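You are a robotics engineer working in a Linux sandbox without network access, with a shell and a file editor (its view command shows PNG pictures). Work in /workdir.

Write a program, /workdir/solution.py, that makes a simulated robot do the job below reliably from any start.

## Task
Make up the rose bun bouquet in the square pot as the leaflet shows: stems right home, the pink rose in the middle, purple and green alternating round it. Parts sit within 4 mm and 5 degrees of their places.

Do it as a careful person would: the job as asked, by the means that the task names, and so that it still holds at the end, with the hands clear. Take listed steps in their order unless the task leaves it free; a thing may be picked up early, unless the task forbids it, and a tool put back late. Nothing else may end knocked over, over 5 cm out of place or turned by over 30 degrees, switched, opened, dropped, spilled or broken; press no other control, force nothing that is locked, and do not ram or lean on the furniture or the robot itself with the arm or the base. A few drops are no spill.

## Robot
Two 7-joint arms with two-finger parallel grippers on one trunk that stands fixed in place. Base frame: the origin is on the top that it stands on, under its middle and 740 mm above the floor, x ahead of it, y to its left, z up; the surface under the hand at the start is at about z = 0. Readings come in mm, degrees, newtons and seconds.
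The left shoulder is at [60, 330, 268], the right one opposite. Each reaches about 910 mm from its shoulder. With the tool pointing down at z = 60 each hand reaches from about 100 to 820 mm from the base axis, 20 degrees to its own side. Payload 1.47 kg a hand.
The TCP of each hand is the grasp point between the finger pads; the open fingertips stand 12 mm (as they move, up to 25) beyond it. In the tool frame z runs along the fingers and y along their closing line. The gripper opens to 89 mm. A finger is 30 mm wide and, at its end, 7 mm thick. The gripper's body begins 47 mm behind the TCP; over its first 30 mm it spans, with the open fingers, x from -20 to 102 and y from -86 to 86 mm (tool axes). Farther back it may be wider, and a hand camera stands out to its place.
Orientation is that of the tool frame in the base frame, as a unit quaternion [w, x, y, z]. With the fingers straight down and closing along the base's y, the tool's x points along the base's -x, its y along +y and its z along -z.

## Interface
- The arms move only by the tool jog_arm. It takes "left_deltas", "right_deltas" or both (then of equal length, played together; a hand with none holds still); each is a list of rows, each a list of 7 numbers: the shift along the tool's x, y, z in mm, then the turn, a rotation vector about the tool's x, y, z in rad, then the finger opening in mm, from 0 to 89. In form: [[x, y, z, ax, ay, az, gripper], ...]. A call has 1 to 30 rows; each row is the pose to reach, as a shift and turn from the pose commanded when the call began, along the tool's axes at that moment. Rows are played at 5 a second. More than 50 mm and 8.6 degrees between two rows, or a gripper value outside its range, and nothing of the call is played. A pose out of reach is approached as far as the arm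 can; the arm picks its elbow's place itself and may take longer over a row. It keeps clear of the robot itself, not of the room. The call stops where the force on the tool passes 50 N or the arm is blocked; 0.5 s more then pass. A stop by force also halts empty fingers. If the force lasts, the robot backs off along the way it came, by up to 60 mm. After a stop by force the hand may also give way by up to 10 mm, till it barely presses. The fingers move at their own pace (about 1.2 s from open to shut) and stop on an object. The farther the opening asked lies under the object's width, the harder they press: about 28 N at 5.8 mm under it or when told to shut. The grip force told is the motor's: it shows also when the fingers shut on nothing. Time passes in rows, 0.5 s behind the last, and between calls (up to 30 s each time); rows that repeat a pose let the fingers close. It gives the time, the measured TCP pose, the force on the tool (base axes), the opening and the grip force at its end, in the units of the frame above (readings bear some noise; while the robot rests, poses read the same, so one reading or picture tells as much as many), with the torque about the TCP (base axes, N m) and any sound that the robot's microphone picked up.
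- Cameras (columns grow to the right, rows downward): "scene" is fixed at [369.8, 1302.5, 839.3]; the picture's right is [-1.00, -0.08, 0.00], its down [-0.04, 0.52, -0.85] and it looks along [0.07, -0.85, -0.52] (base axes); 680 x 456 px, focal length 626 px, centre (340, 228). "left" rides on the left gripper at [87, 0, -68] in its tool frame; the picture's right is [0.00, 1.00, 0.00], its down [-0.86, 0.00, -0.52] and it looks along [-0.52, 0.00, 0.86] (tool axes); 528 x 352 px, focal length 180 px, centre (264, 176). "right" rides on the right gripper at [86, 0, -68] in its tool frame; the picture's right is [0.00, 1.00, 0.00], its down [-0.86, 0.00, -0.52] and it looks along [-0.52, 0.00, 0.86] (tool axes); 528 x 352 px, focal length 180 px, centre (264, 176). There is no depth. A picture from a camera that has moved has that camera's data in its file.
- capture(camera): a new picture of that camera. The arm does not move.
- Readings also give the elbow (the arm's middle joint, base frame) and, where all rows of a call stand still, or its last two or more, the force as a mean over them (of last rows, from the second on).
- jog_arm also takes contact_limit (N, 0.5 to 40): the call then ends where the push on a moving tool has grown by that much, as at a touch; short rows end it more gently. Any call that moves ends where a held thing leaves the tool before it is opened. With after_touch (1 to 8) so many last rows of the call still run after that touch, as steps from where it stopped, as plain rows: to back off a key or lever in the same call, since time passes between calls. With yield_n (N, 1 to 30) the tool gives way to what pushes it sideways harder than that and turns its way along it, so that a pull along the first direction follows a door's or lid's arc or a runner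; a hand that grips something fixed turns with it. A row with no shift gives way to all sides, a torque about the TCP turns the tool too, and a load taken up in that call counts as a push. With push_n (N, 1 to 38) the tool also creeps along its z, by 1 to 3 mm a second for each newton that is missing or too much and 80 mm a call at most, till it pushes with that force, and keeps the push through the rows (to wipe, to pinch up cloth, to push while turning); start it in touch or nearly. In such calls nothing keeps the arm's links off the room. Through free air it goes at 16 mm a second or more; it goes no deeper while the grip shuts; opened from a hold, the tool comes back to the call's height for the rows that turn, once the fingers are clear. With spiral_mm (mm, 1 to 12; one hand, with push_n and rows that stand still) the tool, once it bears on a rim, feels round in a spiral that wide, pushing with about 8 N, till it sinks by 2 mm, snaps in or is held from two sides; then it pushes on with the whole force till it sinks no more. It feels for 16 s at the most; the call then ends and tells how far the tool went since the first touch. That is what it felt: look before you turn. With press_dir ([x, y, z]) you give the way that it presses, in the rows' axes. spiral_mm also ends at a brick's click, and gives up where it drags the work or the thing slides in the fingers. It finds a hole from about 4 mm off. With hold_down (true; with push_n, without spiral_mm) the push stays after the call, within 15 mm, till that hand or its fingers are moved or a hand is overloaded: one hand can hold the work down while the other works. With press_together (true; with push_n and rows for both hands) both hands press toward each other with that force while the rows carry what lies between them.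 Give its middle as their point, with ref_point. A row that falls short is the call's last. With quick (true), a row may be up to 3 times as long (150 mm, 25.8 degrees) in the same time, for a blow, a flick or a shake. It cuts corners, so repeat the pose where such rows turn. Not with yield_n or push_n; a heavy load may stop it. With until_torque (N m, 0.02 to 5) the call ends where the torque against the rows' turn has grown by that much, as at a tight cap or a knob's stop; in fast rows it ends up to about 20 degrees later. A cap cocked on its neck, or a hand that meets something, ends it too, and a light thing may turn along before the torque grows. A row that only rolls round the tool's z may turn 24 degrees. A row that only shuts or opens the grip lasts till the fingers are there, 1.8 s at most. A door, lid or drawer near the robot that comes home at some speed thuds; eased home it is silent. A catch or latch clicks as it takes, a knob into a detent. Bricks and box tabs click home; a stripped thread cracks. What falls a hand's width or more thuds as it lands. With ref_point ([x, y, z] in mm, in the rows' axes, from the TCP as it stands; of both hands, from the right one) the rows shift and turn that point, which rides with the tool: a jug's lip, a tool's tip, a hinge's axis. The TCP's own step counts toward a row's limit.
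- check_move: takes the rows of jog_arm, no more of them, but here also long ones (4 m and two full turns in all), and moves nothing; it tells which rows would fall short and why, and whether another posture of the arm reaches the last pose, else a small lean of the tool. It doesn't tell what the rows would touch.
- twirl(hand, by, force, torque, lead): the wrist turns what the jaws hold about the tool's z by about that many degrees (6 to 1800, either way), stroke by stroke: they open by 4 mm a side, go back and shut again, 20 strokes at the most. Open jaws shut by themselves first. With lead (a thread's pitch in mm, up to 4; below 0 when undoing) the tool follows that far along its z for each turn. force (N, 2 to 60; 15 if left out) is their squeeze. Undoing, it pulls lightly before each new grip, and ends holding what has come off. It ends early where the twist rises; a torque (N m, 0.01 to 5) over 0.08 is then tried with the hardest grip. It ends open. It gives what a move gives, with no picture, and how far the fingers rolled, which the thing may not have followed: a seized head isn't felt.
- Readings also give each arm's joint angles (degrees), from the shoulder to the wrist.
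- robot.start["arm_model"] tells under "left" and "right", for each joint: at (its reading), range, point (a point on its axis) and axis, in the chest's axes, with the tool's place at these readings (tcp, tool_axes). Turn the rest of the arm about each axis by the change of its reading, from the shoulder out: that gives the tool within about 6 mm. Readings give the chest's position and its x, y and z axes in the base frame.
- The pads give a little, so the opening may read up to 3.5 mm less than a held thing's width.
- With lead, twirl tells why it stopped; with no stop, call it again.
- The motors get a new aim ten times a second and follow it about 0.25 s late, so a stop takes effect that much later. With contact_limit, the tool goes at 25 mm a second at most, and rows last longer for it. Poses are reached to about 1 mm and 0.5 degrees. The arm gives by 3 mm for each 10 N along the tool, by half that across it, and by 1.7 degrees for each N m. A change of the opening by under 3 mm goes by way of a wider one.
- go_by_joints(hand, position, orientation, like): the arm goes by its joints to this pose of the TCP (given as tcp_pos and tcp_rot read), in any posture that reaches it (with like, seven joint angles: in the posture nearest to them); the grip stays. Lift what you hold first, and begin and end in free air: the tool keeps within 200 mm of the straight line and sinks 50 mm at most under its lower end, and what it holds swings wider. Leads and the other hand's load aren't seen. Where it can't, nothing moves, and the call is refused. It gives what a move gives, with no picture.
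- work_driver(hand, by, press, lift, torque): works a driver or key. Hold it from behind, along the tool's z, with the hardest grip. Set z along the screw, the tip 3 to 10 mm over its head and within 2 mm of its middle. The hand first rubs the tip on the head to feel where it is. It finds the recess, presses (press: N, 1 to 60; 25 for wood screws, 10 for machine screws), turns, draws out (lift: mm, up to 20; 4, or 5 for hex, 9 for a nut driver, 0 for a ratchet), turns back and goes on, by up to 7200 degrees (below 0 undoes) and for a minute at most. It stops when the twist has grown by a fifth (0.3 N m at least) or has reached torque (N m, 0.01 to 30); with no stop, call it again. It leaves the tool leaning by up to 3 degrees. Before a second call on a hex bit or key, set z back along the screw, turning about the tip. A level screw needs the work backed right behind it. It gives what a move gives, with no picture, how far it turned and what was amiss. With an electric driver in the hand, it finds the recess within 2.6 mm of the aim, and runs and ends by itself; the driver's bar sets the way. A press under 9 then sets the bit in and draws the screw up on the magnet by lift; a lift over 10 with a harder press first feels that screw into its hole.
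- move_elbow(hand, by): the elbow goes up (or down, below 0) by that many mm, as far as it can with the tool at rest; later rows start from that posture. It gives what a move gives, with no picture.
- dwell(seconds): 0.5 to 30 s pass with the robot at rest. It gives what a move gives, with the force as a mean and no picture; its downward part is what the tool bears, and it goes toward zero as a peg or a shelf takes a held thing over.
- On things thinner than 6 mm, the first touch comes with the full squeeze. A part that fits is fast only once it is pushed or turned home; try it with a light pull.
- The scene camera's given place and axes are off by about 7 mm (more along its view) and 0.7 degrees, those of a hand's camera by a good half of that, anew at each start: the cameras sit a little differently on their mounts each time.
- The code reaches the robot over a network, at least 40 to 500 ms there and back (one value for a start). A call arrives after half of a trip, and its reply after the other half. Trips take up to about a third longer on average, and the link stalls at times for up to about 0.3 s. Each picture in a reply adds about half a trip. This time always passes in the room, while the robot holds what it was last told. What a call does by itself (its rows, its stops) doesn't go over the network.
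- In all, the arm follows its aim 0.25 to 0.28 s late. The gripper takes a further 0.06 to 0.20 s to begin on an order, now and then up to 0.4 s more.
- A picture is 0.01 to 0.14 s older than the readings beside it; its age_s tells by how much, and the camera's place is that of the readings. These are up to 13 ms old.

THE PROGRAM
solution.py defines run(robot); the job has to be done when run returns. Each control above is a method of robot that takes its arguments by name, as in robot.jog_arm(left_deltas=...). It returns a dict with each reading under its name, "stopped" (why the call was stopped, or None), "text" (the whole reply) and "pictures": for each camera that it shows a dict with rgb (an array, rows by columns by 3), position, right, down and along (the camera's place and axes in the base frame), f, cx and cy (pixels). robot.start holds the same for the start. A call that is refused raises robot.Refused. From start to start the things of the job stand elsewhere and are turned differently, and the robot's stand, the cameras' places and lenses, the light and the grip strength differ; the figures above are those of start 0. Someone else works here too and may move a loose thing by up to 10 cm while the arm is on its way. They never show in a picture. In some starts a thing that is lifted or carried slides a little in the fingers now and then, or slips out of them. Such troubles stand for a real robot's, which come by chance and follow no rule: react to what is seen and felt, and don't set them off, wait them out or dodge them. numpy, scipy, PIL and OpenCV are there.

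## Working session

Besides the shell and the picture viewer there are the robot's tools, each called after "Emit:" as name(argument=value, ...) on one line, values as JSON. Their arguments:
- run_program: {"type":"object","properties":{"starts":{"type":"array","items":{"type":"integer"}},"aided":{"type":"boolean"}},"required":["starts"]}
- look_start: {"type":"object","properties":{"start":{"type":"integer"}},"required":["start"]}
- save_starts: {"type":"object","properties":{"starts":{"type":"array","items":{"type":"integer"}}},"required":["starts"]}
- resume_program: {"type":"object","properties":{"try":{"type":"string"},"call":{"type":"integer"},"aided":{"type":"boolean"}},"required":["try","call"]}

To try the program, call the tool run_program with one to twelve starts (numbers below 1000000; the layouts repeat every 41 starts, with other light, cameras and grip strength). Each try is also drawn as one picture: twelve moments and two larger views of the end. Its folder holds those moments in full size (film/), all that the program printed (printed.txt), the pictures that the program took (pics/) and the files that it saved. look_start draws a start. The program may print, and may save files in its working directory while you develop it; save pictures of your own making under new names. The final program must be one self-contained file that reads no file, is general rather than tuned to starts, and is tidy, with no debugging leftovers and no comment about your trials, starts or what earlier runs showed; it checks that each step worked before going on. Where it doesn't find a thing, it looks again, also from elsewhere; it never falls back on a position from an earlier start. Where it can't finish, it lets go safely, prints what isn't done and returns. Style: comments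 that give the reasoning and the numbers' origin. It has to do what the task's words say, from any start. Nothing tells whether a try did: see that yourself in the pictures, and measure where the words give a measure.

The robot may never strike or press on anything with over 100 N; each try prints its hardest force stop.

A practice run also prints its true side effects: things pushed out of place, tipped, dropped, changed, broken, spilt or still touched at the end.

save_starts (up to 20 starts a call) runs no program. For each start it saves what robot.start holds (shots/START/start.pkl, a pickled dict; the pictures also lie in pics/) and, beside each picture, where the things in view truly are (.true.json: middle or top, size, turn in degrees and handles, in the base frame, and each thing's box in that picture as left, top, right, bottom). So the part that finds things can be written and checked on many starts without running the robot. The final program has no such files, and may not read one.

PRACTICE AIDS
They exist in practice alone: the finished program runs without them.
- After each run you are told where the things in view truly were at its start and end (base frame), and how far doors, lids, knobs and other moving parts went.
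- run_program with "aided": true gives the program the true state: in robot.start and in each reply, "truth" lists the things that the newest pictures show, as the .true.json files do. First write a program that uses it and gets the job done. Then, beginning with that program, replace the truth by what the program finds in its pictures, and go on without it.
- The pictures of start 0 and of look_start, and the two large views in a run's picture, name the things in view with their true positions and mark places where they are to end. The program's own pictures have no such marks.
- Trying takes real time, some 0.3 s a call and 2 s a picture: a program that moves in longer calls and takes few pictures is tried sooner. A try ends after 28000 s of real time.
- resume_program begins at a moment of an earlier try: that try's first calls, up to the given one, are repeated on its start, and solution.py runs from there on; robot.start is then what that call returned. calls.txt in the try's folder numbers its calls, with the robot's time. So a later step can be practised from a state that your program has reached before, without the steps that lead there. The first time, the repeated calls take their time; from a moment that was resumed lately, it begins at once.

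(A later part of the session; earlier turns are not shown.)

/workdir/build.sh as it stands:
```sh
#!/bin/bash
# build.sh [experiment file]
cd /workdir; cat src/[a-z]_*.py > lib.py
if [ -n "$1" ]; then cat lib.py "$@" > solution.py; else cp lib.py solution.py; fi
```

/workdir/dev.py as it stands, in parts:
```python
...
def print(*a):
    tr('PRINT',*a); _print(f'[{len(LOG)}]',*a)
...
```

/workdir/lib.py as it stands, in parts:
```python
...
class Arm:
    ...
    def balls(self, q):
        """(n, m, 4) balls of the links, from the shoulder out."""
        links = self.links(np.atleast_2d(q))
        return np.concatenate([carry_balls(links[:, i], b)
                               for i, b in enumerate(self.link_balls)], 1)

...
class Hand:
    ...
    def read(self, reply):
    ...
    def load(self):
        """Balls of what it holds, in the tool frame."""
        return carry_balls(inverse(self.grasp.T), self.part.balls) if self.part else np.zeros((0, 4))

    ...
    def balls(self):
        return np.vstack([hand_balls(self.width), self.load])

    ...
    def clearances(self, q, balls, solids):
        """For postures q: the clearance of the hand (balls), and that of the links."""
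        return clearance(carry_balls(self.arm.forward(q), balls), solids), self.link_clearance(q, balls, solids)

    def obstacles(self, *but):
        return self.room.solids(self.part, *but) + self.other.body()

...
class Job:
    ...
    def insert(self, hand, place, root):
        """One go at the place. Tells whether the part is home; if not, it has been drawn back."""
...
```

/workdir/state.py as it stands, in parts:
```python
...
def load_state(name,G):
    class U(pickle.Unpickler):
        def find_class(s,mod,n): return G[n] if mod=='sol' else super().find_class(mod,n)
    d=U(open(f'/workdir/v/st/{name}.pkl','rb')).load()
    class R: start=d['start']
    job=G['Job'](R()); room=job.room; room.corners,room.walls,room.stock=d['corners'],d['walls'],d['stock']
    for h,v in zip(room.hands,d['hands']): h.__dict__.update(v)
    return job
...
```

```bash
cd /workdir; cat src/f_find.py src/g_stock.py
```

```text
# ------------------------------------------------------------------ finding the table

FLOOR_DEPTH = 740.0


def batches(count, size):
    """Slices that keep the arrays of a large computation small."""
    return [slice(start, start + size) for start in range(0, count, size)]


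def plan_grid(low, high, cell, z=0.0):
    """Points of a level grid, rows along y and columns along x."""
    return np.dstack(np.meshgrid(np.arange(low[0], high[0], cell), np.arange(low[1], high[1], cell), z))


def votes(views, colours, points, blur=0.0, without=()):
    """For each point, its mean likeness to the colours in the views that see it.

    Near views count more. Also tells how many views see each point.
    without: convex pieces whose colour is left out.
    """
    flat = points.reshape(-1, 3)
    total = np.zeros((len(flat), len(colours)), np.float32)
    weights, seen = np.zeros((2, len(flat)), np.float32)
    for view in views:
        like = np.dstack([view.like(colour) for colour in colours])
        for piece in without:
            if view.local(piece)[:, 2].min() > 15:
                fill(like, view.project(piece), 0)
        like = cv2.GaussianBlur(like, (0, 0), blur).reshape(like.shape) if blur else like
        for batch in batches(len(flat), 30000):
            uv, far = view.project(flat[batch]), dist(flat[batch], view.eye)
            sees = sample(view.sight(), uv, cv2.INTER_NEAREST) > far
            weight = sees * np.minimum(1, (550 / far) ** 2)
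            total[batch] += weight[:, None] * sample(like, uv)
            weights[batch] += weight
            seen[batch] += sees
    return [values.reshape(points.shape[:-1]) for values in (*total.T / np.maximum(weights, 1e-6), seen)]


def find_table(views, feet):
    """The table's corners, and a wall along each edge where something plain is seen instead of the floor."""
    grid = plan_grid((-900, -1400), (1600, 1400), 8)
    wood, seen = votes(views, ["wood"], grid)
    labels, _ = ndimage.label(ndimage.binary_opening((wood > 0.5) & (seen >= 2), iterations=2))
    sizes = np.bincount(labels.ravel())
    # Things on the table may cut its picture in pieces; each large piece belongs to it.
    top = (labels > 0) & (sizes[labels] > 0.1 * sizes[1:].max(initial=0))
    if top.sum() < 2000:
        raise Trouble("the table is not to be seen")
    corners = np.c_[cv2.boxPoints(cv2.minAreaRect(grid[top][:, :2].astype(np.float32))), np.zeros(4)]
    walls = []
    for a, b in zip(corners, np.roll(corners, -1, 0)):
        out = unit((a + b) / 2 - corners.mean(0))
        beyond = np.linspace(a, b, 60)[3:-3, None] + np.arange(40, 300, 20)[:, None] * out
        plain, beside = [], []
        for view in views:
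            seen = beyond[view.sees(beyond)]
            plain += list(sample(view.like("plain"), view.project(seen)))
            # The rays that tell most are those that would reach the floor close beside this edge.
            floor = seen + (seen - view.eye) * FLOOR_DEPTH / view.eye[2] - (a + b) / 2
            beside += list((np.abs(floor @ unit(b - a)) < dist(a, b) / 2 + 200) & (floor @ out < 1300))
        plain = np.compress(beside, plain) if sum(beside) >= 50 else plain
        if len(plain) < 50 or np.mean(plain) > 0.06:
            # A wall cannot stand within the 155 mm that a shoulder sweeps.
            walls.append(Convex([-out], [-max(out @ a - 10, (feet @ out).max() + 155)]))
    return corners, walls


def on_table(corners, points, margin):
    sides = unit(corners[[1, 3]] - corners[0])
    half = dist(corners[[1, 3]], corners[0]) / 2
    return (np.abs((points - corners.mean(0)) @ sides.T) < half - margin).all(-1)


# ------------------------------------------------------------------ finding things on it

def oblong(half_x, half_y, x0=0.0, y0=0.0):
    return lambda x, y: (np.abs(x - x0) < half_x) & (np.abs(y - y0) < half_y)


def border(half_x, half_y, width):
    return lambda x, y: oblong(half_x + width, half_y + width)(x, y) & ~oblong(half_x, half_y)(x, y)


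def filled(colour, z, half_x, half_y, weight, width=16):
    return [(colour, z, oblong(half_x, half_y), weight), (colour, z, border(half_x, half_y, width), -weight)]


# How the rectangular things look from above: (colour, height, area, weight of its mean likeness).
POT_LOOK = (filled("wood", 80, 50, 50, -1) + [("white", 80, oblong(50, 50), 0.5),
                                              ("purple", 42, border(42, 42, 10), 2)])
BOARD_LOOK = filled("wood", 8, *BOARD_HALF[:2], -1) + [("white", 8, oblong(*BOARD_HALF[:2]), 0.5)]


def leaflet_edges(z):
    """At this height, the wood is seen past the card's sides, but not through it."""
    y = z * np.tan(LEAFLET_LEAN) - LEAFLET_HALF[1]
    return [("wood", z, oblong(9, 4, side * (LEAFLET_HALF[0] + out), y), weight)
            for side in (-1, 1) for out, weight in ((9, 0.3), (-9, -0.6))]


LEAFLET_LOOK = ([("wood", 0, oblong(*LEAFLET_HALF[:2]), -2), ("wood", 0, oblong(210, 10, 0, -106), 1)]
                + [area for z in (20, 70, 120, 170) for area in leaflet_edges(z)])


def locate(views, look, low, high, cell, angles, corners):
    """Where, between low and high, a thing with that look fits best."""
    maps = {}
    for colour, z, _, _ in look:
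        if (colour, z) not in maps:
            grid = plan_grid(low - 240, high + 240, cell, z)
            like, seen = votes(views, [colour], grid)
            # What is unseen or off the table speaks neither for a thing nor against it.
            known = (seen > 1) & on_table(corners, grid, 0)
            maps[colour, z] = np.where(known, like, 0.5 * (colour == "wood")).astype(np.float32)
    half = cell * (235 // cell)
    offsets = plan_grid((-half, -half), (half + 1, half + 1), cell)
    inside = ((grid >= low) & (grid <= high))[..., :2].all(2)
    best = (None, -np.inf)
    for angle in angles:
        x, y, _ = np.moveaxis(offsets @ turn(angle * UP), 2, 0)
        kernels = dict.fromkeys(maps, 0)
        for colour, z, area, weight in look:
            kernels[colour, z] += weight * area(x, y) / max(area(x, y).sum(), 1)
        score = np.where(inside, sum(cv2.filter2D(maps[key], -1, kernels[key]) for key in maps), -9)
        if score.max() > best[1]:
            best = pose(grid.reshape(-1, 3)[score.argmax()] * [1, 1, 0], turn(angle * UP)), score.max()
    return best[0]


def find_rectangle(views, look, symmetry, corners):
    """Search the whole table coarsely, then finely round the best place."""
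    T = locate(views, look, corners.min(0), corners.max(0), 6, np.radians(range(0, symmetry, 4)), corners)
    angles = np.arctan2(T[1, 0], T[0, 0]) + np.radians(np.arange(-15, 16))
    return locate(views, look, T[:3, 3] - 60, T[:3, 3] + 60, 2, angles, corners)


def find_rack(views, corners):
    """It is of the table's wood; what gives it away is the row of four dark holes in its top."""
    cell = 2
    grid = plan_grid(corners.min(0), corners.max(0), cell, 2 * RACK_HALF[2])
    dark, seen = votes(views, ["dot"], grid)
    dark *= (seen > 1) & on_table(corners, grid, 0)
    # Unlike a dark line, a hole (8 mm wide) is darker than all that lies 10 mm from it.
    around = np.abs(np.hypot(*np.mgrid[-5:6, -5:6]) - 5) < 0.6
    spot = dark - ndimage.maximum_filter(dark, footprint=around)
    peaks = spot == ndimage.maximum_filter(spot, 7)
    holes = grid[peaks][np.argsort(-spot[peaks])[:100]] * [1, 1, 0]
    # Each of the darkest spots is tried as an inner hole, with the row running any way.
    T = (pose(holes)[:, None] @ spins(0.5) @ pose([RACK_PITCH / 2, 0, 0])).reshape(-1, 4, 4)
    row = carry(T, np.outer(np.arange(-1.5, 2) * RACK_PITCH, [1, 0, 0]))
    depth = sample(ndimage.uniform_filter(ndimage.maximum_filter(spot, 3), 3).astype(np.float32), (row - grid[0, 0])[..., :2] / cell)
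    return T[np.sqrt(depth.clip(0)).sum(1).argmax()]


ROSE_COLOURS = ("green", "purple", "pink")
COLOURS = ("stem",) + ROSE_COLOURS


def colour_cells(views, colours, corners, without=()):
    """The cells of a 10 mm grid over the table, and how full each is of each colour."""
    grid = plan_grid(corners.min(0), corners.max(0), 10)
    cells = np.float32(grid + np.arange(10, 330, 10)[:, None, None, None] * UP)
    inside = np.broadcast_to(on_table(corners, grid, 0), cells.shape[:3])
    volumes = np.zeros((len(colours) + 1,) + inside.shape, np.float32)
    volumes[:, inside] = votes(views, colours, cells[inside], without=without)
    return cells, ndimage.uniform_filter(volumes[:-1] * (volumes[-1] >= 3), (1, 2, 3, 3))


def blobs(cells, volume):
    """Where a colour is densest. First come those that stand alone, unlike the leaves of a plant."""
    peaks = (volume == ndimage.maximum_filter(volume, 5)) & (volume > 0.55)
    alone = volume - ndimage.uniform_filter(volume, 11, mode="nearest")
    return cells[peaks][np.argsort(-alone[peaks])]


def directions(n):
    """n directions spread evenly over the sphere."""
    z = np.linspace(1, -1, n)
    return heading(np.arange(n) * np.pi * (3 - 5 ** 0.5)) * np.sqrt(1 - z ** 2)[:, None] + np.outer(z, UP)


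def densest(views, colour, near):
    """The middle of the blob of that colour near a point."""
    steps = np.arange(-28, 29, 4.0)
    cube = near + np.stack(np.meshgrid(steps, steps, steps), -1)
    weight = votes(views, [colour], cube)[0] ** 4 * (dist(cube, near) < 29) * (cube[..., 2] > 0) + 1e-9
    return (cube * weight[..., None]).sum((0, 1, 2)) / weight.sum()


def stalk_guesses(views, blob, rim):
    """Likely poses of a stem or holder that has its cup near the blob.

    Its cup and rod must lie on green, and the air round the rod must not.
    """
    low = np.r_[blob[:2] - rim - 20, 0]
    cells = np.moveaxis(np.mgrid[:rim / 2 + 10, :rim / 2 + 10, :(blob[2] + rim) / 4 + 5], 0, -1) * 4 + low
    volume = votes(views, ["stem"], cells, 0.7)[0]
    cup = np.vstack([ring(22, 4, 10), ring(16, -5, 5)])
    stalk = np.outer(np.linspace(-28, 22 - rim, 10), UP)
    points = np.vstack([cup, stalk, ring(16, -45, 6), ring(16, -75, 6)])
    weights = np.repeat([1.5 / len(cup), 1 / len(stalk), -0.05], [len(cup), len(stalk), 12])
    shifts = np.mgrid[-4:5, -4:5, -4:5].reshape(3, -1).T * 5.0
    at = blob + shifts[np.linalg.norm(shifts, axis=1) < 21]
    # The ways to rest: the axis, and between which heights the lower end then is. It stands (on the
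    # table or in the rack), stands on its cup, lies, or leans on something.
    ways = [(UP[None], -5, 50), (-UP[None], rim - 5, rim + 13), (spins(3)[:, :3, :3] @ Stem.rests[0][:3, 2], -1, 7),
            (directions(1000), -4, 10), (directions(600), 10, 50)]
    guesses = []
    for axes, lowest, highest in ways:
        end = at[:, None, 2] - (rim - 9) * axes[:, 2]
        k, n = np.nonzero((end > lowest) & (end < highest))
        turned, score = points @ frame(axes).swapaxes(1, 2), np.zeros(len(k))
        for batch in batches(len(k), 3000):
            index = np.rint((at[k[batch], None] + turned[n[batch]] - low) / 4).astype(int)
            score[batch] = volume[tuple(index.clip(0, np.subtract(volume.shape, 1)).T)].T @ weights
        if score.max(initial=0) > 1:
            guesses.append(pose(at[k[score.argmax()]], frame(axes[n[score.argmax()]])) @ pose((9 - rim) * UP))
    return guesses


def turned_by_leaves(views, T):
    """The holder's pose, turned about its axis so that its leaves lie on green."""
    turned = T @ spins(3)[:30]
    return turned[votes(views, ["stem"], carry(turned, Holder.leaf_points))[0].mean(1).argmax()]


def clutter(cells):
    """Obstacles from heaps of green cells (the plant, the ball of twine), each down to the table."""
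    columns, column = np.unique(cells[:, :2], axis=0, return_inverse=True)
    tree = cKDTree(columns)
    count, heap = connected_components(tree.sparse_distance_matrix(tree, 25))
    heap = heap[column.ravel()]
    solids = []
    for points in (cells[heap == k] for k in range(count) if (heap == k).sum() >= 10):
        points = np.unique(np.vstack([points * (1, 1, share) for share in np.linspace(0, 1, 9)]) // 20, axis=0)
        # Thin outer leaves do not fill a cell, so the balls are made larger than the cells.
        solids.append(Balls(np.c_[20 * points + 10, np.full(len(points), 26)]))
    return solids


# ------------------------------------------------------------------ what is where

# How far a part may be expected to shift and turn from where it is thought to be: along the base's
# axes if it stands in the room, along the tool's if it is held.
ANY_WAY = (6, 6, 6, 0.2, 0.2, 0.2)
SLIDING = (6, 6, 0.3, 0.005, 0.005, 0.15)
IN_FINGERS = (8, 0.7, 8, 0.05, 0.3, 0.05)
# A part that is where it is thought to be has over half its outline on edges; by chance, a third is.
GOOD_SHARE = 0.45
TABLE = Convex([UP], [0])
KIT = {"pot": 1, "holder": 1, "stem": 4, "green rose": 2, "purple rose": 2, "pink rose": 1}


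def near(views, part):
    return [view for view in views if dist(view.eye, part.centre) < 800]


class Stock:
    """The things on the table, as a set of views shows them."""

    def __init__(self, views, corners):
        self.corners, self.parts = corners, []
        leaflet, rack = find_rectangle(views, LEAFLET_LOOK, 360, corners), find_rack(views, corners)
        self.board = find_rectangle(views, BOARD_LOOK, 180, corners)
        self.fixtures = [leaflet_solid(leaflet, 8), Box(self.board @ pose(4 * UP), BOARD_HALF),
                         Box(rack @ pose(20 * UP), np.add(RACK_HALF, (2, 1, 0)))]
        cells, (stem_green, *rose_colours) = colour_cells(views, COLOURS, corners)
        cups = [densest(views, "stem", p) for p in self.unexplained(blobs(cells, stem_green)[:20])]
        if not self.find_bouquet(views, cups + [densest(views, "pink", p) for p in blobs(cells, rose_colours[2])[:3]]):
            self.find_holder(views, cups)
            self.adopt(views, [Pot(find_rectangle(views, POT_LOOK, 90, corners))], SLIDING)
        self.collect(views, "stem", blobs(cells, stem_green)[:30],
                     lambda p: [Stem(T) for T in stalk_guesses(views, p, STEM_LENGTH)], 0.57)
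        for colour, volume in zip(ROSE_COLOURS, rose_colours):
            self.collect(views, colour + " rose", blobs(cells, volume)[:6],
                         lambda p: [Rose(pose(densest(views, colour, p) - Rose.middle * UP), colour)], 0.8)
        known = [piece for part in self.parts for piece in part.pieces()]
        cells = cells[colour_cells(views, ["stem"], corners, known)[1][0] > 0.5]
        self.fixtures += clutter(cells[gaps_at(cells, self.solids()) > 15])

    def named(self, name):
        return [part for part in self.parts if part.name == name]

    def missing(self):
        return [name for name, count in KIT.items() if len(self.named(name)) < count]

    @property
    def holder(self):
        return next(iter(self.named("holder")), None)

    @property
    def begun(self):
        return bool(self.holder) and self.holder.seat is not None

    def taken(self, seat):
        """The part that is fitted there (a pose in the holder's frame), or None."""
        return next((part for part in self.parts if part.seat is not None
                     and dist(part.seat[:3, 3], seat[:3, 3]) < 10), None)

    def solids(self, *but):
        return self.fixtures + [solid for part in self.parts if part not in but for solid in part.solids()]

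    def over_board(self, points):
        """How far within the board's edge the points lie, seen from above."""
        return (BOARD_HALF[:2] - np.abs(carry(inverse(self.board), points)[..., :2])).min(-1)

    def fit(self, part, views, slack, axes=np.eye(3), reaches=(10, 6, 3, 2, 2), T=None, held=False):
        """Fit a part to the views, starting from where it is thought to be, or else from T."""
        alike = [piece for other in self.parts if other is not part and other.colour == part.colour
                 for piece in other.pieces()]
        if part.roughness:
            # A rose is nearly round, and its outline says little about how it is turned.
            slack = np.minimum(slack, (9, 9, 9, 0.03, 0.03, 0.03))
        start = part if T is None else part.moved_to(T)
        return fit(views, start, slack, axes, reaches, alike, [] if held else self.solids(part))

    def best_fit(self, guesses, views, slack, reaches):
        """The guess that fits the views best, moved to its fitted pose; None if none fits well.

        The likelier guesses come first, and a later one has to be clearly better.
        """
        best, found = GOOD_SHARE, None
        for part in guesses:
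            result = self.fit(part, near(views, part), slack, reaches=reaches)
            # Only what stands in the rack's holes can be partly inside it.
            sunk = clearance(carry_balls(result.T, part.balls)[None], [TABLE] + self.fixtures[1:3])[0] < -5
            if result.share > best and result.seen > 70 and not (sunk and result.T[2, 2] < 0.98):
                best, found = result.share + 0.02, part.moved_to(result.T)
                found.share = result.share
        return found

    def adopt(self, views, guesses, slack):
        found = self.best_fit(guesses, views, slack, (4, 3, 2, 2))
        if found:
            self.parts.append(found)
        return found

    def unexplained(self, points):
        """Those of the points that belong to nothing in stock, as it grows."""
        return (p for p in points if gaps_at(p[None], self.fixtures[:1])[0] > 0 and
                gaps_at(p[None], [s for part in self.parts for s in part.solids()])[0] > 4)

    def find_holder(self, views, cups):
        """It stands on the table; failing that, it lies or leans anyhow."""
        upright = [pose([*cup[:2], 0]) for cup in cups if abs(cup[2] - HOLDER_TOP + 9) < 15]
        if not self.adopt(views, [Holder(turned_by_leaves(views, T)) for T in upright], SLIDING):
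            self.adopt(views, [Holder(turned_by_leaves(views, T)) for cup in cups
                               for T in stalk_guesses(views, cup, HOLDER_TOP)], ANY_WAY)

    def find_bouquet(self, views, tops):
        """Whether the holder stands in the pot under one of these points; if so, note all that is fitted."""
        best, found = GOOD_SHARE, []
        for top in (top for top in tops if abs(top[2] - POT_FLOOR - HOLDER_TOP) < 22):
            T = turned_by_leaves(views, pose([*top[:2], POT_FLOOR]))
            # The stems' cups, halfway between the leaves, may have been taken for leaves.
            for T in (T, T @ pose(R=turn(45 * DEG * UP))):
                self.assemble(views, T)
                result = self.fit(self.holder, near(views, self.holder), SLIDING, reaches=(4, 3, 2, 2))
                if result.share > best and result.seen > 70:
                    self.put_at(self.holder, result.T)
                    self.assemble(views, self.holder.T)
                    best, found = result.share, self.parts
        self.parts = found
        return bool(found)

    def assemble(self, views, T):
        """Take stock of a bouquet with its holder at T: which sockets have stems, and which cups roses."""
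        def add(part, seat):
            self.parts.append(part)
            self.seat(part, seat)

        self.parts, rose_seats = [], [ON_TOP]
        add(Holder(T), np.eye(4))
        add(Pot(None), inverse(IN_POT))
        for seat in STEM_SEATS:
            cup = carry(T @ seat, ring(16, STEM_LENGTH - 7, 8))
            if np.sum(votes(views, COLOURS, cup)[:-1], 0).mean() > 0.8:
                add(Stem(None), seat)
                rose_seats.append(seat @ IN_CUP)
        for seat in rose_seats:
            likeness = np.mean(votes(views, ROSE_COLOURS, carry(T @ seat, ring(8, 24, 6)))[:-1], 1)
            if likeness.max() > 0.6:
                add(Rose(None, ROSE_COLOURS[likeness.argmax()]), seat)

    def collect(self, views, name, places, guesses, sure):
        """Find the parts of that name at the places, where guesses(place) tells how one might lie.

        Some other thing of their colour may fit passably, so the search goes on till enough of them
        have a sure share, and the best are kept.
        """
        for place in self.unexplained(places):
            if sum(part.share > sure for part in self.named(name)) < KIT[name]:
                self.adopt(views, guesses(place), ANY_WAY)
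        for part in sorted(self.named(name), key=lambda part: -part.share)[KIT[name]:]:
            self.parts.remove(part)

    def stands_flat(self, rose):
        """A rose's base is 36 mm across; with its middle just off the board, it leans on the edge."""
        return rose.tilt < 20 * DEG and not -24 < self.over_board(rose.centre) < 4

    def free_spots(self, part, room):
        """Places on the table or the board with that much room round them, the roomiest first."""
        spots = plan_grid(self.corners.min(0), self.corners.max(0), 25).reshape(-1, 3)
        on_board = (self.over_board(spots) > 30) & isinstance(part, Rose)
        spots[on_board, 2] = 2 * BOARD_HALF[2]
        solids = MAST + [solid for solid in self.solids(part) if solid is not self.fixtures[1]]
        gap = np.min([gaps_at(spots + z * UP, solids, 160) for z in (20, 80)], 0)
        gap = np.where(on_board, gap, np.minimum(gap, -self.over_board(spots)))
        order = np.argsort(-gap - 200 * on_board)
        return spots[order[(gap[order] > room) & on_table(self.corners, spots[order], 100)]]

    def seat(self, part, seat):
        """Note that the part is fitted, with that pose in the holder's frame."""
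        part.seat, part.T = seat, self.holder.T @ seat

    def unseat(self, part, T):
        """Note that the part is loose again, and with it whatever sits on it."""
        if isinstance(part, Holder):
            loose = self.parts
        else:
            loose = [part, self.taken(part.seat @ IN_CUP) if isinstance(part, Stem) else None]
        for other in filter(None, loose):
            other.seat = None
        part.T = T

    def keep_off(self, part):
        """Someone has moved the part: till it is found, it may be anywhere within 100 mm."""
        height = HOLDER_TOP + 80 if part.seat is not None else carry(part.T, part.marks)[:, 2].max()
        self.fixtures.append(Cylinder(pose(part.centre * [1, 1, 0]), 0, height, 170))

    def put_at(self, part, T):
        """Note a part's pose; the holder takes along what is fitted to it."""
        part.T = T
        if isinstance(part, Stem):
            part.T = pose(T[:3, 3], frame(T[:3, 2]))
        if isinstance(part, (Pot, Holder)) and part.tilt < 2 * DEG:
            floor = POT_FLOOR * (T[2, 3] > POT_FLOOR / 2)
            if abs(T[2, 3] - floor) < 2:
                part.T = pose([*part.centre[:2], floor], frame(UP, T[:3, 0]))
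        if isinstance(part, Rose) and part.seat is None and self.stands_flat(part):
            floor = 2 * BOARD_HALF[2] * (self.over_board(part.centre) > 0)
            if abs(T[2, 3] - floor) < 7:
                part.T = pose([*part.centre[:2], floor])
        if isinstance(part, Holder):
            for other in self.parts:
                if other.seat is not None:
                    self.seat(other, other.seat)
```

```bash
cd /workdir; cat dev.py state.py ed.py svtest.py final.py t2.py; ls runs v/st v/sv | head -120
```

```text
import pickle,time,traceback
np.set_printoptions(suppress=True,precision=1,linewidth=200)
TR=[]; LOG=[]; TRUTH=[[]]
def tr(*a): TR.append(f'[{len([1 for k,r in LOG if not isinstance(r,str)])}] '+' '.join(map(str,a)))
class Rec:
    def __init__(s,r): s.r=r; s.start=r.start; s.Refused=r.Refused; s.n=0
    def __getattr__(s,k):
        f=getattr(s.r,k)
        def g(**kw):
            try: r=f(**kw)
            except s.Refused as e:
                LOG.append((k,str(e))); tr('REFUSED',k,e,{a:np.round(b,1).tolist() if a!='hand' else b for a,b in kw.items() if 'delt' not in a}); raise
            q=dict(r)
            if r.get('pictures'): q['pictures']={c:{a:b for a,b in p.items() if a!='rgb'} for c,p in r['pictures'].items()}
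            LOG.append((k,q))
            if r.get('truth'): TRUTH[0]=r['truth']
            if k=='capture': tr('  pic',s.n,kw['camera']); s.n+=1
            else:
                h=kw.get('hand') or ('left' if 'left_deltas' in kw else 'right')
                extra=[l[:230].replace('the force on the tool changed by as much as was asked; the commanded pose now lies on the row\'s line, as far along as the tool got','touch') for l in r['text'].split('\n') if l and not l.startswith(('time','left_','right_','chest','left joints','right joints'))]
                if extra or 'contact_limit' in kw or 'push_n' in kw: tr('  ',k,h,r[h+'_tcp_pos'],'F',r[h+'_ft_force'],'w',r[h+'_width'],r[h+'_finger_force'],extra or '')
            return r
        return g
def truth_err(name,T,part):
    best=''
    ts=[t for t in TRUTH[0] if {'pot':'gift','holder':'holder','stem':'cupped'}.get(name,name.split()[0]+' steamed') in t['name']]
    if ts:
        c=carry(T,UP*{'pot':43.5,'holder':81.7,'stem':57.5}.get(name,20.8)); t=min(ts,key=lambda t:dist(t['centre'],c))
        best=f"err {c-t['centre']} tilt {np.degrees(angle_between(T[:3,2],UP)):.1f}/{t['tilt']}"
    return best
_fit=Stock.fit
def fit_(self,part,views,slack,*a,**k):
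    r=_fit(self,part,views,slack,*a,**k)
    if len(views)<5:
        d=inverse(k.get('T',part.T))@r.T
        tr('    fit',part.name,len(views),'H' if slack is IN_FINGERS else 'S' if slack is SLIDING else 'A',f'{r.share:.2f}/{r.seen}','moved',part.moved_to(r.T).centre-part.moved_to(k.get('T',part.T)).centre,f'{np.degrees(np.linalg.norm(turn_of(d[:3,:3]))):.1f}',truth_err(part.name,r.T,part))
    return r
Stock.fit=fit_
def wrap(cls,name,before=None,after=None):
    f=getattr(cls,name) if isinstance(cls,type) else cls[name]
    def g(*a,**k):
        if before: tr(name,before(*a,**k))
        t=time.process_time(); r=f(*a,**k)
        if after: tr(name,'->',after(r,*a,**k),f'{time.process_time()-t:.1f}s')
        return r
    setattr(cls,name,g) if isinstance(cls,type) else cls.__setitem__(name,g)
def lean(g): return f'{np.degrees(np.arctan2(-g.T[2,0],-g.T[2,2])):.0f}/{g.width:.0f}'
wrap(globals(),'plan_transfer',after=lambda p,*a:f"{p.part.name} {p.part.centre} cost {p.cost:.1f} {p.pick.hand.name} {lean(p.pick.grasp)} open {p.pick.opening} "+('direct' if p.rest is None else f'relay {p.rest[:3,3]}') if p.part else 'NONE')
wrap(Room,'survey',after=lambda r,s:f"{len(s.views)} views, walls {len(s.walls)}, missing {s.stock.missing()} "+' '.join(f"{p.name[:3]}{'*' if p.seat is not None else ''}{p.centre.round()}" for p in s.stock.parts))
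for n in ('pick','fit','lay_down','insert','inspect','leave'): wrap(Job,n,before=lambda *a:'')
_print=print
def print(*a):
    tr('PRINT',*a); _print(f'[{len(LOG)}]',*a)
_run=run
def run(robot):
    t=time.process_time()
    try: _run(Rec(robot))
    except BaseException:
        tr(traceback.format_exc()); _print(traceback.format_exc()[-600:])
    open('trace.txt','w').write('\n'.join(TR)); pickle.dump((robot.start,LOG),open('log.pkl','wb'))
    _print('cpu',round(time.process_time()-t))
# state.py run call... : replays and saves the job's state; load_state(name) rebuilds it with the present lib
import sys,pickle,types,io
def dump(m,job,name):
    room=job.room
    d=dict(start=room.hands[0].robot.start,corners=room.corners,walls=room.walls,stock=room.stock,
           hands=[{k:v for k,v in h.__dict__.items() if k in('T','q','width','opening','part','grasp','bias','camera','pressing','shunned','trail')} for h in room.hands])
    sys.modules['sol']=m; pickle.dump(d,open(f'/workdir/v/st/{name}.pkl','wb'))
def load_state(name,G):
    class U(pickle.Unpickler):
        def find_class(s,mod,n): return G[n] if mod=='sol' else super().find_class(mod,n)
    d=U(open(f'/workdir/v/st/{name}.pkl','rb')).load()
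    class R: start=d['start']
    job=G['Job'](R()); room=job.room; room.corners,room.walls,room.stock=d['corners'],d['walls'],d['stock']
    for h,v in zip(room.hands,d['hands']): h.__dict__.update(v)
    return job
if __name__=='__main__':
    from rp import rp
    m,job=rp(sys.argv[1],int(sys.argv[2])); dump(m,job,f'{sys.argv[1]}_{sys.argv[2]}'); print('saved',sys.argv[1:],[(p.name[:3],p.centre.round()) for p in job.room.stock.parts])
def sub(f,a,b):
    f='/workdir/'+(f if '.' in f else __import__('glob').glob(f'/workdir/src/{f}_*.py')[0][9:])
    s=open(f).read(); assert a in s,(f,a); open(f,'w').write(s.replace(a,b,1))
def between(f,a,b,new):
    f=__import__('glob').glob(f'/workdir/src/{f}_*.py')[0]
    s=open(f).read(); i=s.index(a); j=s.index(b,i) if b else len(s); open(f,'w').write(s[:i]+new+s[j:])
from surveys import *
KEY={'pot':'gift','holder':'holder','stem':'cupped'}
_bf=Stock.best_fit
def bf(self,guesses,views,slack,reaches):
    r=_bf(self,guesses,views,slack,reaches)
    if r:
        f=self.fit(r,near(views,r),slack,reaches=(2,)); r.q=f'{f.share:.2f}/{f.seen}'
    return r
Stock.best_fit=bf
for f in sorted(glob.glob('v/sv/*.pkl')) if len(sys.argv)<2 else sys.argv[1:]:
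    V,corners,truth=load(f); t0=time.time(); S=Stock(V,corners); o=[]
    for p in S.parts:
        ts=[t for t in truth if KEY.get(p.name,p.name.split()[0]+' steamed') in t['name']]
        c=carry(p.T,UP*{'pot':43.5,'holder':81.7,'stem':57.5}.get(p.name,20.8)); e=min([dist(t['centre'],c) for t in ts],default=-1)
        o.append(f"{p.name[:3]}{'*' if p.seat is not None else ''} {e:.0f}"+(f"({p.q})" if hasattr(p,'q') else ''))
    print(f[5:-4],len(V),f'{time.time()-t0:.0f}s',S.missing(),*o,flush=True)
# final.py run... : end state of aided runs, from the last truth entries
import sys,pickle,numpy as np
np.set_printoptions(suppress=True,precision=1,linewidth=200)
for run in sys.argv[1:]:
    s,L=pickle.load(open(f'runs/{run}/log.pkl','rb')); T={}
    for k,r in L:
        if isinstance(r,str): continue
        tr=r.get('truth') or []
        for t in tr:
            if any(w in t['name'] for w in ('gift','holder','cupped','rose')):
                for key in [key for key in T if key[0]==t['name'] and np.linalg.norm(np.subtract(T[key]['centre'],t['centre']))<25]: del T[key]
                T[t['name'],tuple(t['centre'])]=t
    P=[t for t in T.values() if 'gift' in t['name']][-1]; H=[t for t in T.values() if 'holder' in t['name']][-1]
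    a=np.radians(H['yaw']); R=np.array([[np.cos(a),np.sin(a),0],[-np.sin(a),np.cos(a),0],[0,0,1]])
    o=[f"holder {R@np.subtract(H['centre'],P['centre'])} yaw {(H['yaw']-P['yaw']+45)%90-45:.1f} tilt {H['tilt']}"]
    for t in T.values():
        d=R@np.subtract(t['centre'],H['centre'])
        if t['centre'][2]>100 and np.hypot(*d[:2])<90 and 'holder' not in t['name'] and (t['centre'][2]<125 if 'cupped' in t['name'] else t['centre'][2]<225):
            r=np.hypot(*d[:2]); an=np.degrees(np.arctan2(d[1],d[0]))
            o.append(f"{t['name'][:3]} r{r:.1f} side{r*np.radians(an%90-45) if r>20 else 0:.1f} z{t['centre'][2]:.1f} t{t['tilt']}")
    print(run,' | '.join(o))
from fake import *
import sys
def truth_stock(s,truth):
    parts,fix,walls=truth_parts(truth); st=Stock.__new__(Stock); st.parts=parts
    g=lambda n:[pose(np.array(t['centre'])*[1,1,0],turn(UP*t['yaw']*DEG)) for t in truth if n in t['name']]
    st.board=g('board')[0]; lf=g('leaflet'); rk=g('rack')
    if not rk:
        sm=[p for p in parts if p.name=='stem' and p.tilt<.1]
    st.fixtures=[leaflet_solid(lf[0],8) if lf else Cylinder(pose([2e3,0,0]),0,1,1),Box(st.board@pose(4*UP),BOARD_HALF),Box(rk[0]@pose(20*UP),np.add(RACK_HALF,(2,1,0))) if rk else Cylinder(pose([2e3,0,0]),0,1,1)]
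    B=st.board; c=np.mean([p.centre for p in parts],0)*[1,1,0]; n=B[:3,1]*np.sign(B[:3,1]@c); e=B[:3,0]
    st.corners=np.array([c+a*e+b*n for a,b in((-750,-380),(750,-380),(750,330),(-750,330))])
    return st,walls
if __name__=='__main__':
  for s in map(int,sys.argv[1:]):
    t0=time.time(); F=Fake(s); job=Job(F); room=job.room; room.stock,room.walls=truth_stock(s,F.start['truth']); st=room.stock; out=[]
    for it in range(20):
        step=job.next_step()
        if not step: break
        parts=[p for p in st.named(step[0]) if p.seat is None]
        pl=plan_transfer(room,parts,step[1],room.hands,lambda h,*but:room.solids(*but)+h.other.shoulder())
        if not pl.part:
            out.append(f'NONE-{step[0]}{[p.centre.round() for p in parts]}'); pl=Plan(0,parts[0],None,step[1][0],None)
        else: out.append(f"{step[0][0]}{pl.cost:.0f}{pl.pick.hand.name[0]}{np.degrees(np.arctan2(-pl.pick.grasp.T[2,0],-pl.pick.grasp.T[2,2])):.0f}{'r' if pl.pick.grasp.width<10 else ''}{'>' if pl.rest is not None else ''}")
        if pl.rest is not None: pl.part.T=pl.rest
        elif step[0]=='holder': pl.part.T=pl.place.base.T@IN_POT; st.seat(pl.part,np.eye(4)); st.seat(pl.place.base,inverse(IN_POT))
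        else: st.seat(pl.part,pl.place.base.seat@pl.place.offset)
    print(s,' '.join(out),round(time.time()-t0),flush=True)
runs:
002_start1
004_start0
005_start26
006_start26
007_start26
008_start0
008_start17
008_start2
008_start26
008_start5
008_start9
009_start0
009_start11
009_start17
009_start2
009_start26
009_start9
010_start0
011_start26
012_start26
013_start26
014_start1
014_start10
014_start14
015_start0
015_start26
016_start1
016_start2
016_start26
016_start3
017_start10
017_start11
017_start12
017_start13
017_start14
017_start15
017_start4
017_start5
017_start6
017_start7
017_start8
017_start9

v/st:
017_start15_159.pkl
017_start4_458.pkl
017_start5_76.pkl

v/sv:
013_start26_202.pkl
013_start26_44.pkl
013_start26_447.pkl
013_start26_596.pkl
013_start26_631.pkl
013_start26_714.pkl
013_start26_867.pkl
013_start26_959.pkl
014_start10_48.pkl
014_start14_47.pkl
014_start1_45.pkl
015_start0_107.pkl
015_start0_229.pkl
015_start0_365.pkl
015_start0_487.pkl
015_start0_51.pkl
015_start0_764.pkl
015_start0_862.pkl
015_start26_44.pkl
```

```bash
cd /workdir; cat rp.py surveys.py; ./build.sh; cat > /tmp/r1.py <<'E'
import pickle,sys
sys.path.insert(0,'/workdir')
exec(open('/workdir/lib.py').read())
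np.set_printoptions(suppress=True,precision=1,linewidth=200)
from state import load_state
job=load_state('017_start5_76',globals())
s,L=pickle.load(open('/workdir/runs/017_start5/log.pkl','rb'))
L=[x for x in L if not isinstance(x[1],str)]
for i in range(72,82):
    k,r=L[i]; print(i+1,k,r.get('left_joint angles'),r.get('right_joint angles'), [l[:200] for l in r['text'].split('\n') if 'leant' in l])
for h in job.room.hands:
    print(h.name,np.degrees(h.q),h.clearances(h.q[None],h.balls(),h.obstacles()))
print([ (w.normals,w.offsets) for w in job.room.walls])
E
python3 /tmp/r1.py; grep -n "" runs/017_start5/calls.txt | sed -n 74,80p | cut -c1-300
```

```text
import sys,importlib.util
from replay import replayer
def rp(run,until,path=None):
    """replay up to call number `until`; returns (module, job)"""
    sp=importlib.util.spec_from_file_location('sol',path or f'runs/{run}/solution.py'); m=importlib.util.module_from_spec(sp); sp.loader.exec_module(m)
    R=replayer(run); R.until=until; job=m.Job(R)
    try: job.work()
    except R.Stop: pass
    except Exception as e: print('EXC',repr(e))
    return m,job
# surveys.py: cache every survey of the given runs as v/sv/<run>_<call>.pkl ; load(f) gives views, corners, truth
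import sys,pickle,glob,os,re,time
exec(open('/workdir/lib.py').read()); np.set_printoptions(suppress=True,precision=1,linewidth=220)
def P(run): return [f for f in sorted(glob.glob(f'runs/{run}/pics/*.png'),key=lambda f:int(os.path.basename(f).split('_')[0])) if not os.path.basename(f).startswith('000')]
def walk(run):
    """yields (call, view) for each capture, with calibrated cameras; the room is kept up to date"""
    s,L=pickle.load(open(f'runs/{run}/log.pkl','rb')); L=[(k,r) for k,r in L if not isinstance(r,str)]; files=P(run)
    class R:
        start=s
        def capture(self,camera): return self.r
    rb=R(); room=Room(rb); i=0; out=[]
    for n,(k,r) in enumerate(L):
        if k!='capture':
            for h in room.hands:
                if h.name+'_tcp_pos' in r: h.read(r)
            continue
        c=list(r['pictures'])[0]; i+=1
        if c=='scene': continue
        rb.r=dict(r,pictures={c:dict(r['pictures'][c],rgb=cv2.imread(files[i-1])[...,::-1].copy())})
        v=room.hands[HANDS.index(c)].look(); v.truth=r.get('truth') or []; v.call=n+1; v.hand=c; v.n=i-1; out.append(v)
    return room,out
def load(f):
    d=pickle.load(open(f,'rb')); cams={}
    for h,(m,c,o) in d['cams'].items(): cam=cams[h]=Camera.__new__(Camera); cam.mount,cam.cast,cam.offset=m,c,o
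    return [View(p,cams[h],w,b) for p,h,w,b in d['views']],d['corners'],d['truth']
if __name__=='__main__':
  os.makedirs('v/sv',exist_ok=True)
  for run in sys.argv[1:]:
    room,V=walk(run)
    try: S=[(int(a),int(b)) for a,b in re.findall(r'\[(\d+)\] survey -> (\d+) views',open(f'runs/{run}/trace.txt').read())]
    except FileNotFoundError: S=[(V[min(len(V),18)-1].call,min(len(V),18))]
    for j,(call,n) in enumerate(S):
        W=[v for v in V if v.call<=call][-n:]
        if j==0: calibrate(W); corners,_=find_table(W,room.feet)
        truth={(t['name'],tuple(t['centre'])):t for v in W for t in v.truth}
        pickle.dump(dict(cams={h.name:(h.camera.mount,h.camera.cast,h.camera.offset) for h in room.hands},views=[(v.picture,v.hand,v.width,v.body) for v in W],corners=corners,truth=list(truth.values())),open(f'v/sv/{run}_{call}.pkl','wb'))
    print(run,S,flush=True)
73 go_by_joints [-3.5, -53.5, 4.9, 132.9, 3.8, 100.4, 146.6] [54.1, 6.7, -13.2, 96.0, -7.5, 86.4, -9.8] []
74 go_by_joints [-3.5, -53.4, 4.9, 132.8, 3.9, 100.4, 146.6] [15.7, 16.4, 5.0, 90.6, 15.8, 98.8, -44.9] []
75 capture None None []
76 go_by_joints [49.5, -31.2, 11.2, 133.9, -1.6, 107.7, 91.5] [15.7, 16.4, 5.0, 90.6, 15.8, 98.8, -44.8] []
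77 go_by_joints [88.0, -33.3, 8.6, 129.9, -5.9, 113.2, 84.3] [15.7, 16.4, 5.0, 90.6, 15.8, 98.8, -44.8] ['the left upper arm leant on something, up to 37 N']
78 jog_arm [87.7, -31.4, 8.3, 118.7, -6.9, 122.3, 83.1] [15.7, 16.4, 5.0, 90.6, 15.8, 98.8, -44.8] ['the left upper arm leant on something, up to 6 N']
79 jog_arm [87.7, -31.3, 8.3, 118.7, -6.9, 122.3, 83.1] [15.7, 16.4, 5.0, 90.6, 15.8, 98.8, -44.8] []
80 jog_arm [87.7, -31.3, 8.3, 118.7, -6.9, 122.3, 83.1] [14.8, 20.5, 6.0, 63.1, 17.5, 121.3, -37.7] []
81 jog_arm [87.7, -31.3, 8.3, 118.7, -6.9, 122.3, 83.1] [14.7, 20.7, 6.0, 62.6, 17.5, 121.6, -37.7] []
82 go_by_joints [75.6, -4.0, -9.8, 98.6, -0.6, 85.4, 5.5] [14.7, 20.8, 6.0, 62.5, 17.5, 121.6, -37.7] []
left [ 49.5 -31.2  11.2 133.9  -1.6 107.7  91.5] (array([40.]), array([-24.8]))
right [ 15.7  16.4   5.   90.6  15.8  98.8 -44.9] (array([40.]), array([40.]))
[(array([[-1., -0., -0.]]), array([-1186.])), (array([[-0., -1., -0.]]), array([-494.]))]
74:74 128.3 s go_by_joints
75:75 128.4 s capture
76:76 140.5 s go_by_joints
77:77 142.3 s go_by_joints
78:78 143.3 s jog_arm
79:79 144.3 s jog_arm
80:80 146.1 s jog_arm
```

```bash
cd /workdir; F=(v/sv/*.pkl); timeout 560 python3 svtest.py "${F[@]:0:19}"
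```

```text
013_start26_202 14 8s [] hol* 0 pot* 1 ste* 1 ste 1(0.80/418) ste 1(0.62/344) ste 2(0.70/463) gre 1(0.99/220) gre 3(1.00/129) pur 2(1.00/218) pur 2(1.00/240) pin 2(1.00/188)
013_start26_44 18 10s [] hol 1(0.83/1849) pot 1(0.85/1186) ste 2(0.67/392) ste 4(0.69/454) ste 1(0.77/404) ste 1(0.66/498) gre 1(1.00/365) gre 2(0.99/354) pur 2(1.00/352) pur 2(0.99/286) pin 1(1.00/350)
013_start26_447 22 8s [] hol* 1 pot* 1 ste* 2 ste* 1 ste* 1 ste* 1 gre* 4 gre 3(1.00/270) pur 2(1.00/307) pur 2(0.93/447) pin 2(1.00/260)
013_start26_596 30 9s [] hol* 1 pot* 1 ste* 2 ste* 1 ste* 1 ste* 1 gre* 4 gre 5(0.95/324) pur 2(0.95/597) pur 2(1.00/467) pin 2(1.00/332)
013_start26_631 14 6s [] hol* 1 pot* 1 ste* 1 ste* 1 ste* 1 ste* 1 gre* 4 gre 6(0.91/166) pur 2(1.00/251) pur 2(0.92/232) pin 1(0.99/291)
013_start26_714 14 24s ['pot', 'holder', 'stem'] ste 1(0.51/658) ste 7(0.47/856) gre 6(0.91/201) gre 1(0.53/462) pur 2(0.98/210) pur 2(0.93/383) pin 1(0.98/236)
013_start26_867 30 11s [] hol* 1 pot* 1 ste* 2 ste* 1 ste* 1 ste* 1 gre* 4 gre 5(0.92/359) pur 2(1.00/503) pur 2(0.95/594) pin 2(1.00/567)
013_start26_959 14 6s [] hol* 1 pot* 1 ste* 2 ste* 1 ste* 1 ste* 1 gre* 4 gre 6(0.90/214) pur 2(1.00/225) pur 2(0.93/235) pin 1(1.00/214)
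014_start10_48 18 11s [] hol 0(0.76/2101) pot 1(0.94/1367) ste 2(0.68/372) ste 1(0.83/879) ste 1(0.78/599) ste 1(0.68/337) gre 2(0.98/387) gre 2(0.99/389) pur 1(1.00/487) pur 2(0.99/515) pin 2(0.99/467)
014_start14_47 18 12s [] hol 1(0.83/2232) pot 1(0.86/1534) ste 2(0.78/688) ste 2(0.69/398) ste 2(0.69/436) ste 1(0.74/400) gre 1(1.00/357) gre 1(1.00/328) pur 2(0.99/438) pur 2(0.99/537) pin 3(0.99/387)
014_start1_45 18 11s [] hol 0(0.86/1642) pot 0(0.79/1313) ste 1(0.60/352) ste 3(0.73/488) ste 2(0.76/526) ste 1(0.70/565) gre 1(1.00/382) gre 1(0.99/371) pur 2(0.99/341) pur 1(0.99/431) pin 2(0.98/484)
015_start0_107 14 10s [] hol 1(0.77/1681) pot 1(0.75/1078) ste 1(0.80/312) ste 1(0.81/252) ste 1(0.77/388) ste 1(0.70/363) gre 1(0.96/264) gre 2(0.99/377) pur 2(1.00/384) pur 2(1.00/325) pin 1(0.98/395)
015_start0_229 14 8s [] hol* 1 pot* 1 ste 1(0.72/531) ste 1(0.76/277) ste 1(0.70/385) ste 0(0.75/562) gre 1(0.99/282) gre 2(1.00/275) pur 2(1.00/359) pur 2(0.98/359) pin 1(0.99/333)
015_start0_365 14 8s [] hol* 1 pot* 1 ste* 0 ste 1(0.74/480) ste 1(0.63/537) ste 0(0.68/598) gre 1(0.98/285) gre 2(1.00/320) pur 2(1.00/323) pur 2(0.95/349) pin 1(0.92/354)
015_start0_487 14 8s [] hol* 1 pot* 1 ste* 0 ste* 1 ste* 0 ste 1(0.59/492) gre 3(0.98/270) gre 2(1.00/279) pur 2(0.98/230) pur 2(0.91/341) pin 1(0.99/298)
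015_start0_51 18 10s [] hol 1(0.83/2217) pot 1(0.76/1441) ste 2(0.70/400) ste 1(0.61/572) ste 1(0.69/684) ste 1(0.64/314) gre 1(0.98/277) gre 2(1.00/308) pur 2(0.99/398) pur 2(1.00/433) pin 1(0.99/386)
015_start0_764 14 6s [] hol* 1 pot* 1 ste* 1 ste* 1 ste* 2 ste* 1 gre* 2 pur* 3 gre* 4 pur* 3 pin 8(0.87/304)
015_start0_862 22 8s [] hol* 1 pot* 1 ste* 1 ste* 1 ste* 1 ste* 0 gre* 2 pur* 3 gre* 4 pur* 3 pin 9(0.86/537)
015_start26_44 18 8s [] hol 1(0.83/1836) pot 1(0.83/1187) ste 3(0.65/399) ste 3(0.70/459) ste 1(0.79/416) ste 1(0.66/511) gre 2(0.99/366) gre 2(0.98/354) pur 2(1.00/353) pur 2(1.00/286) pin 1(0.99/350)
```

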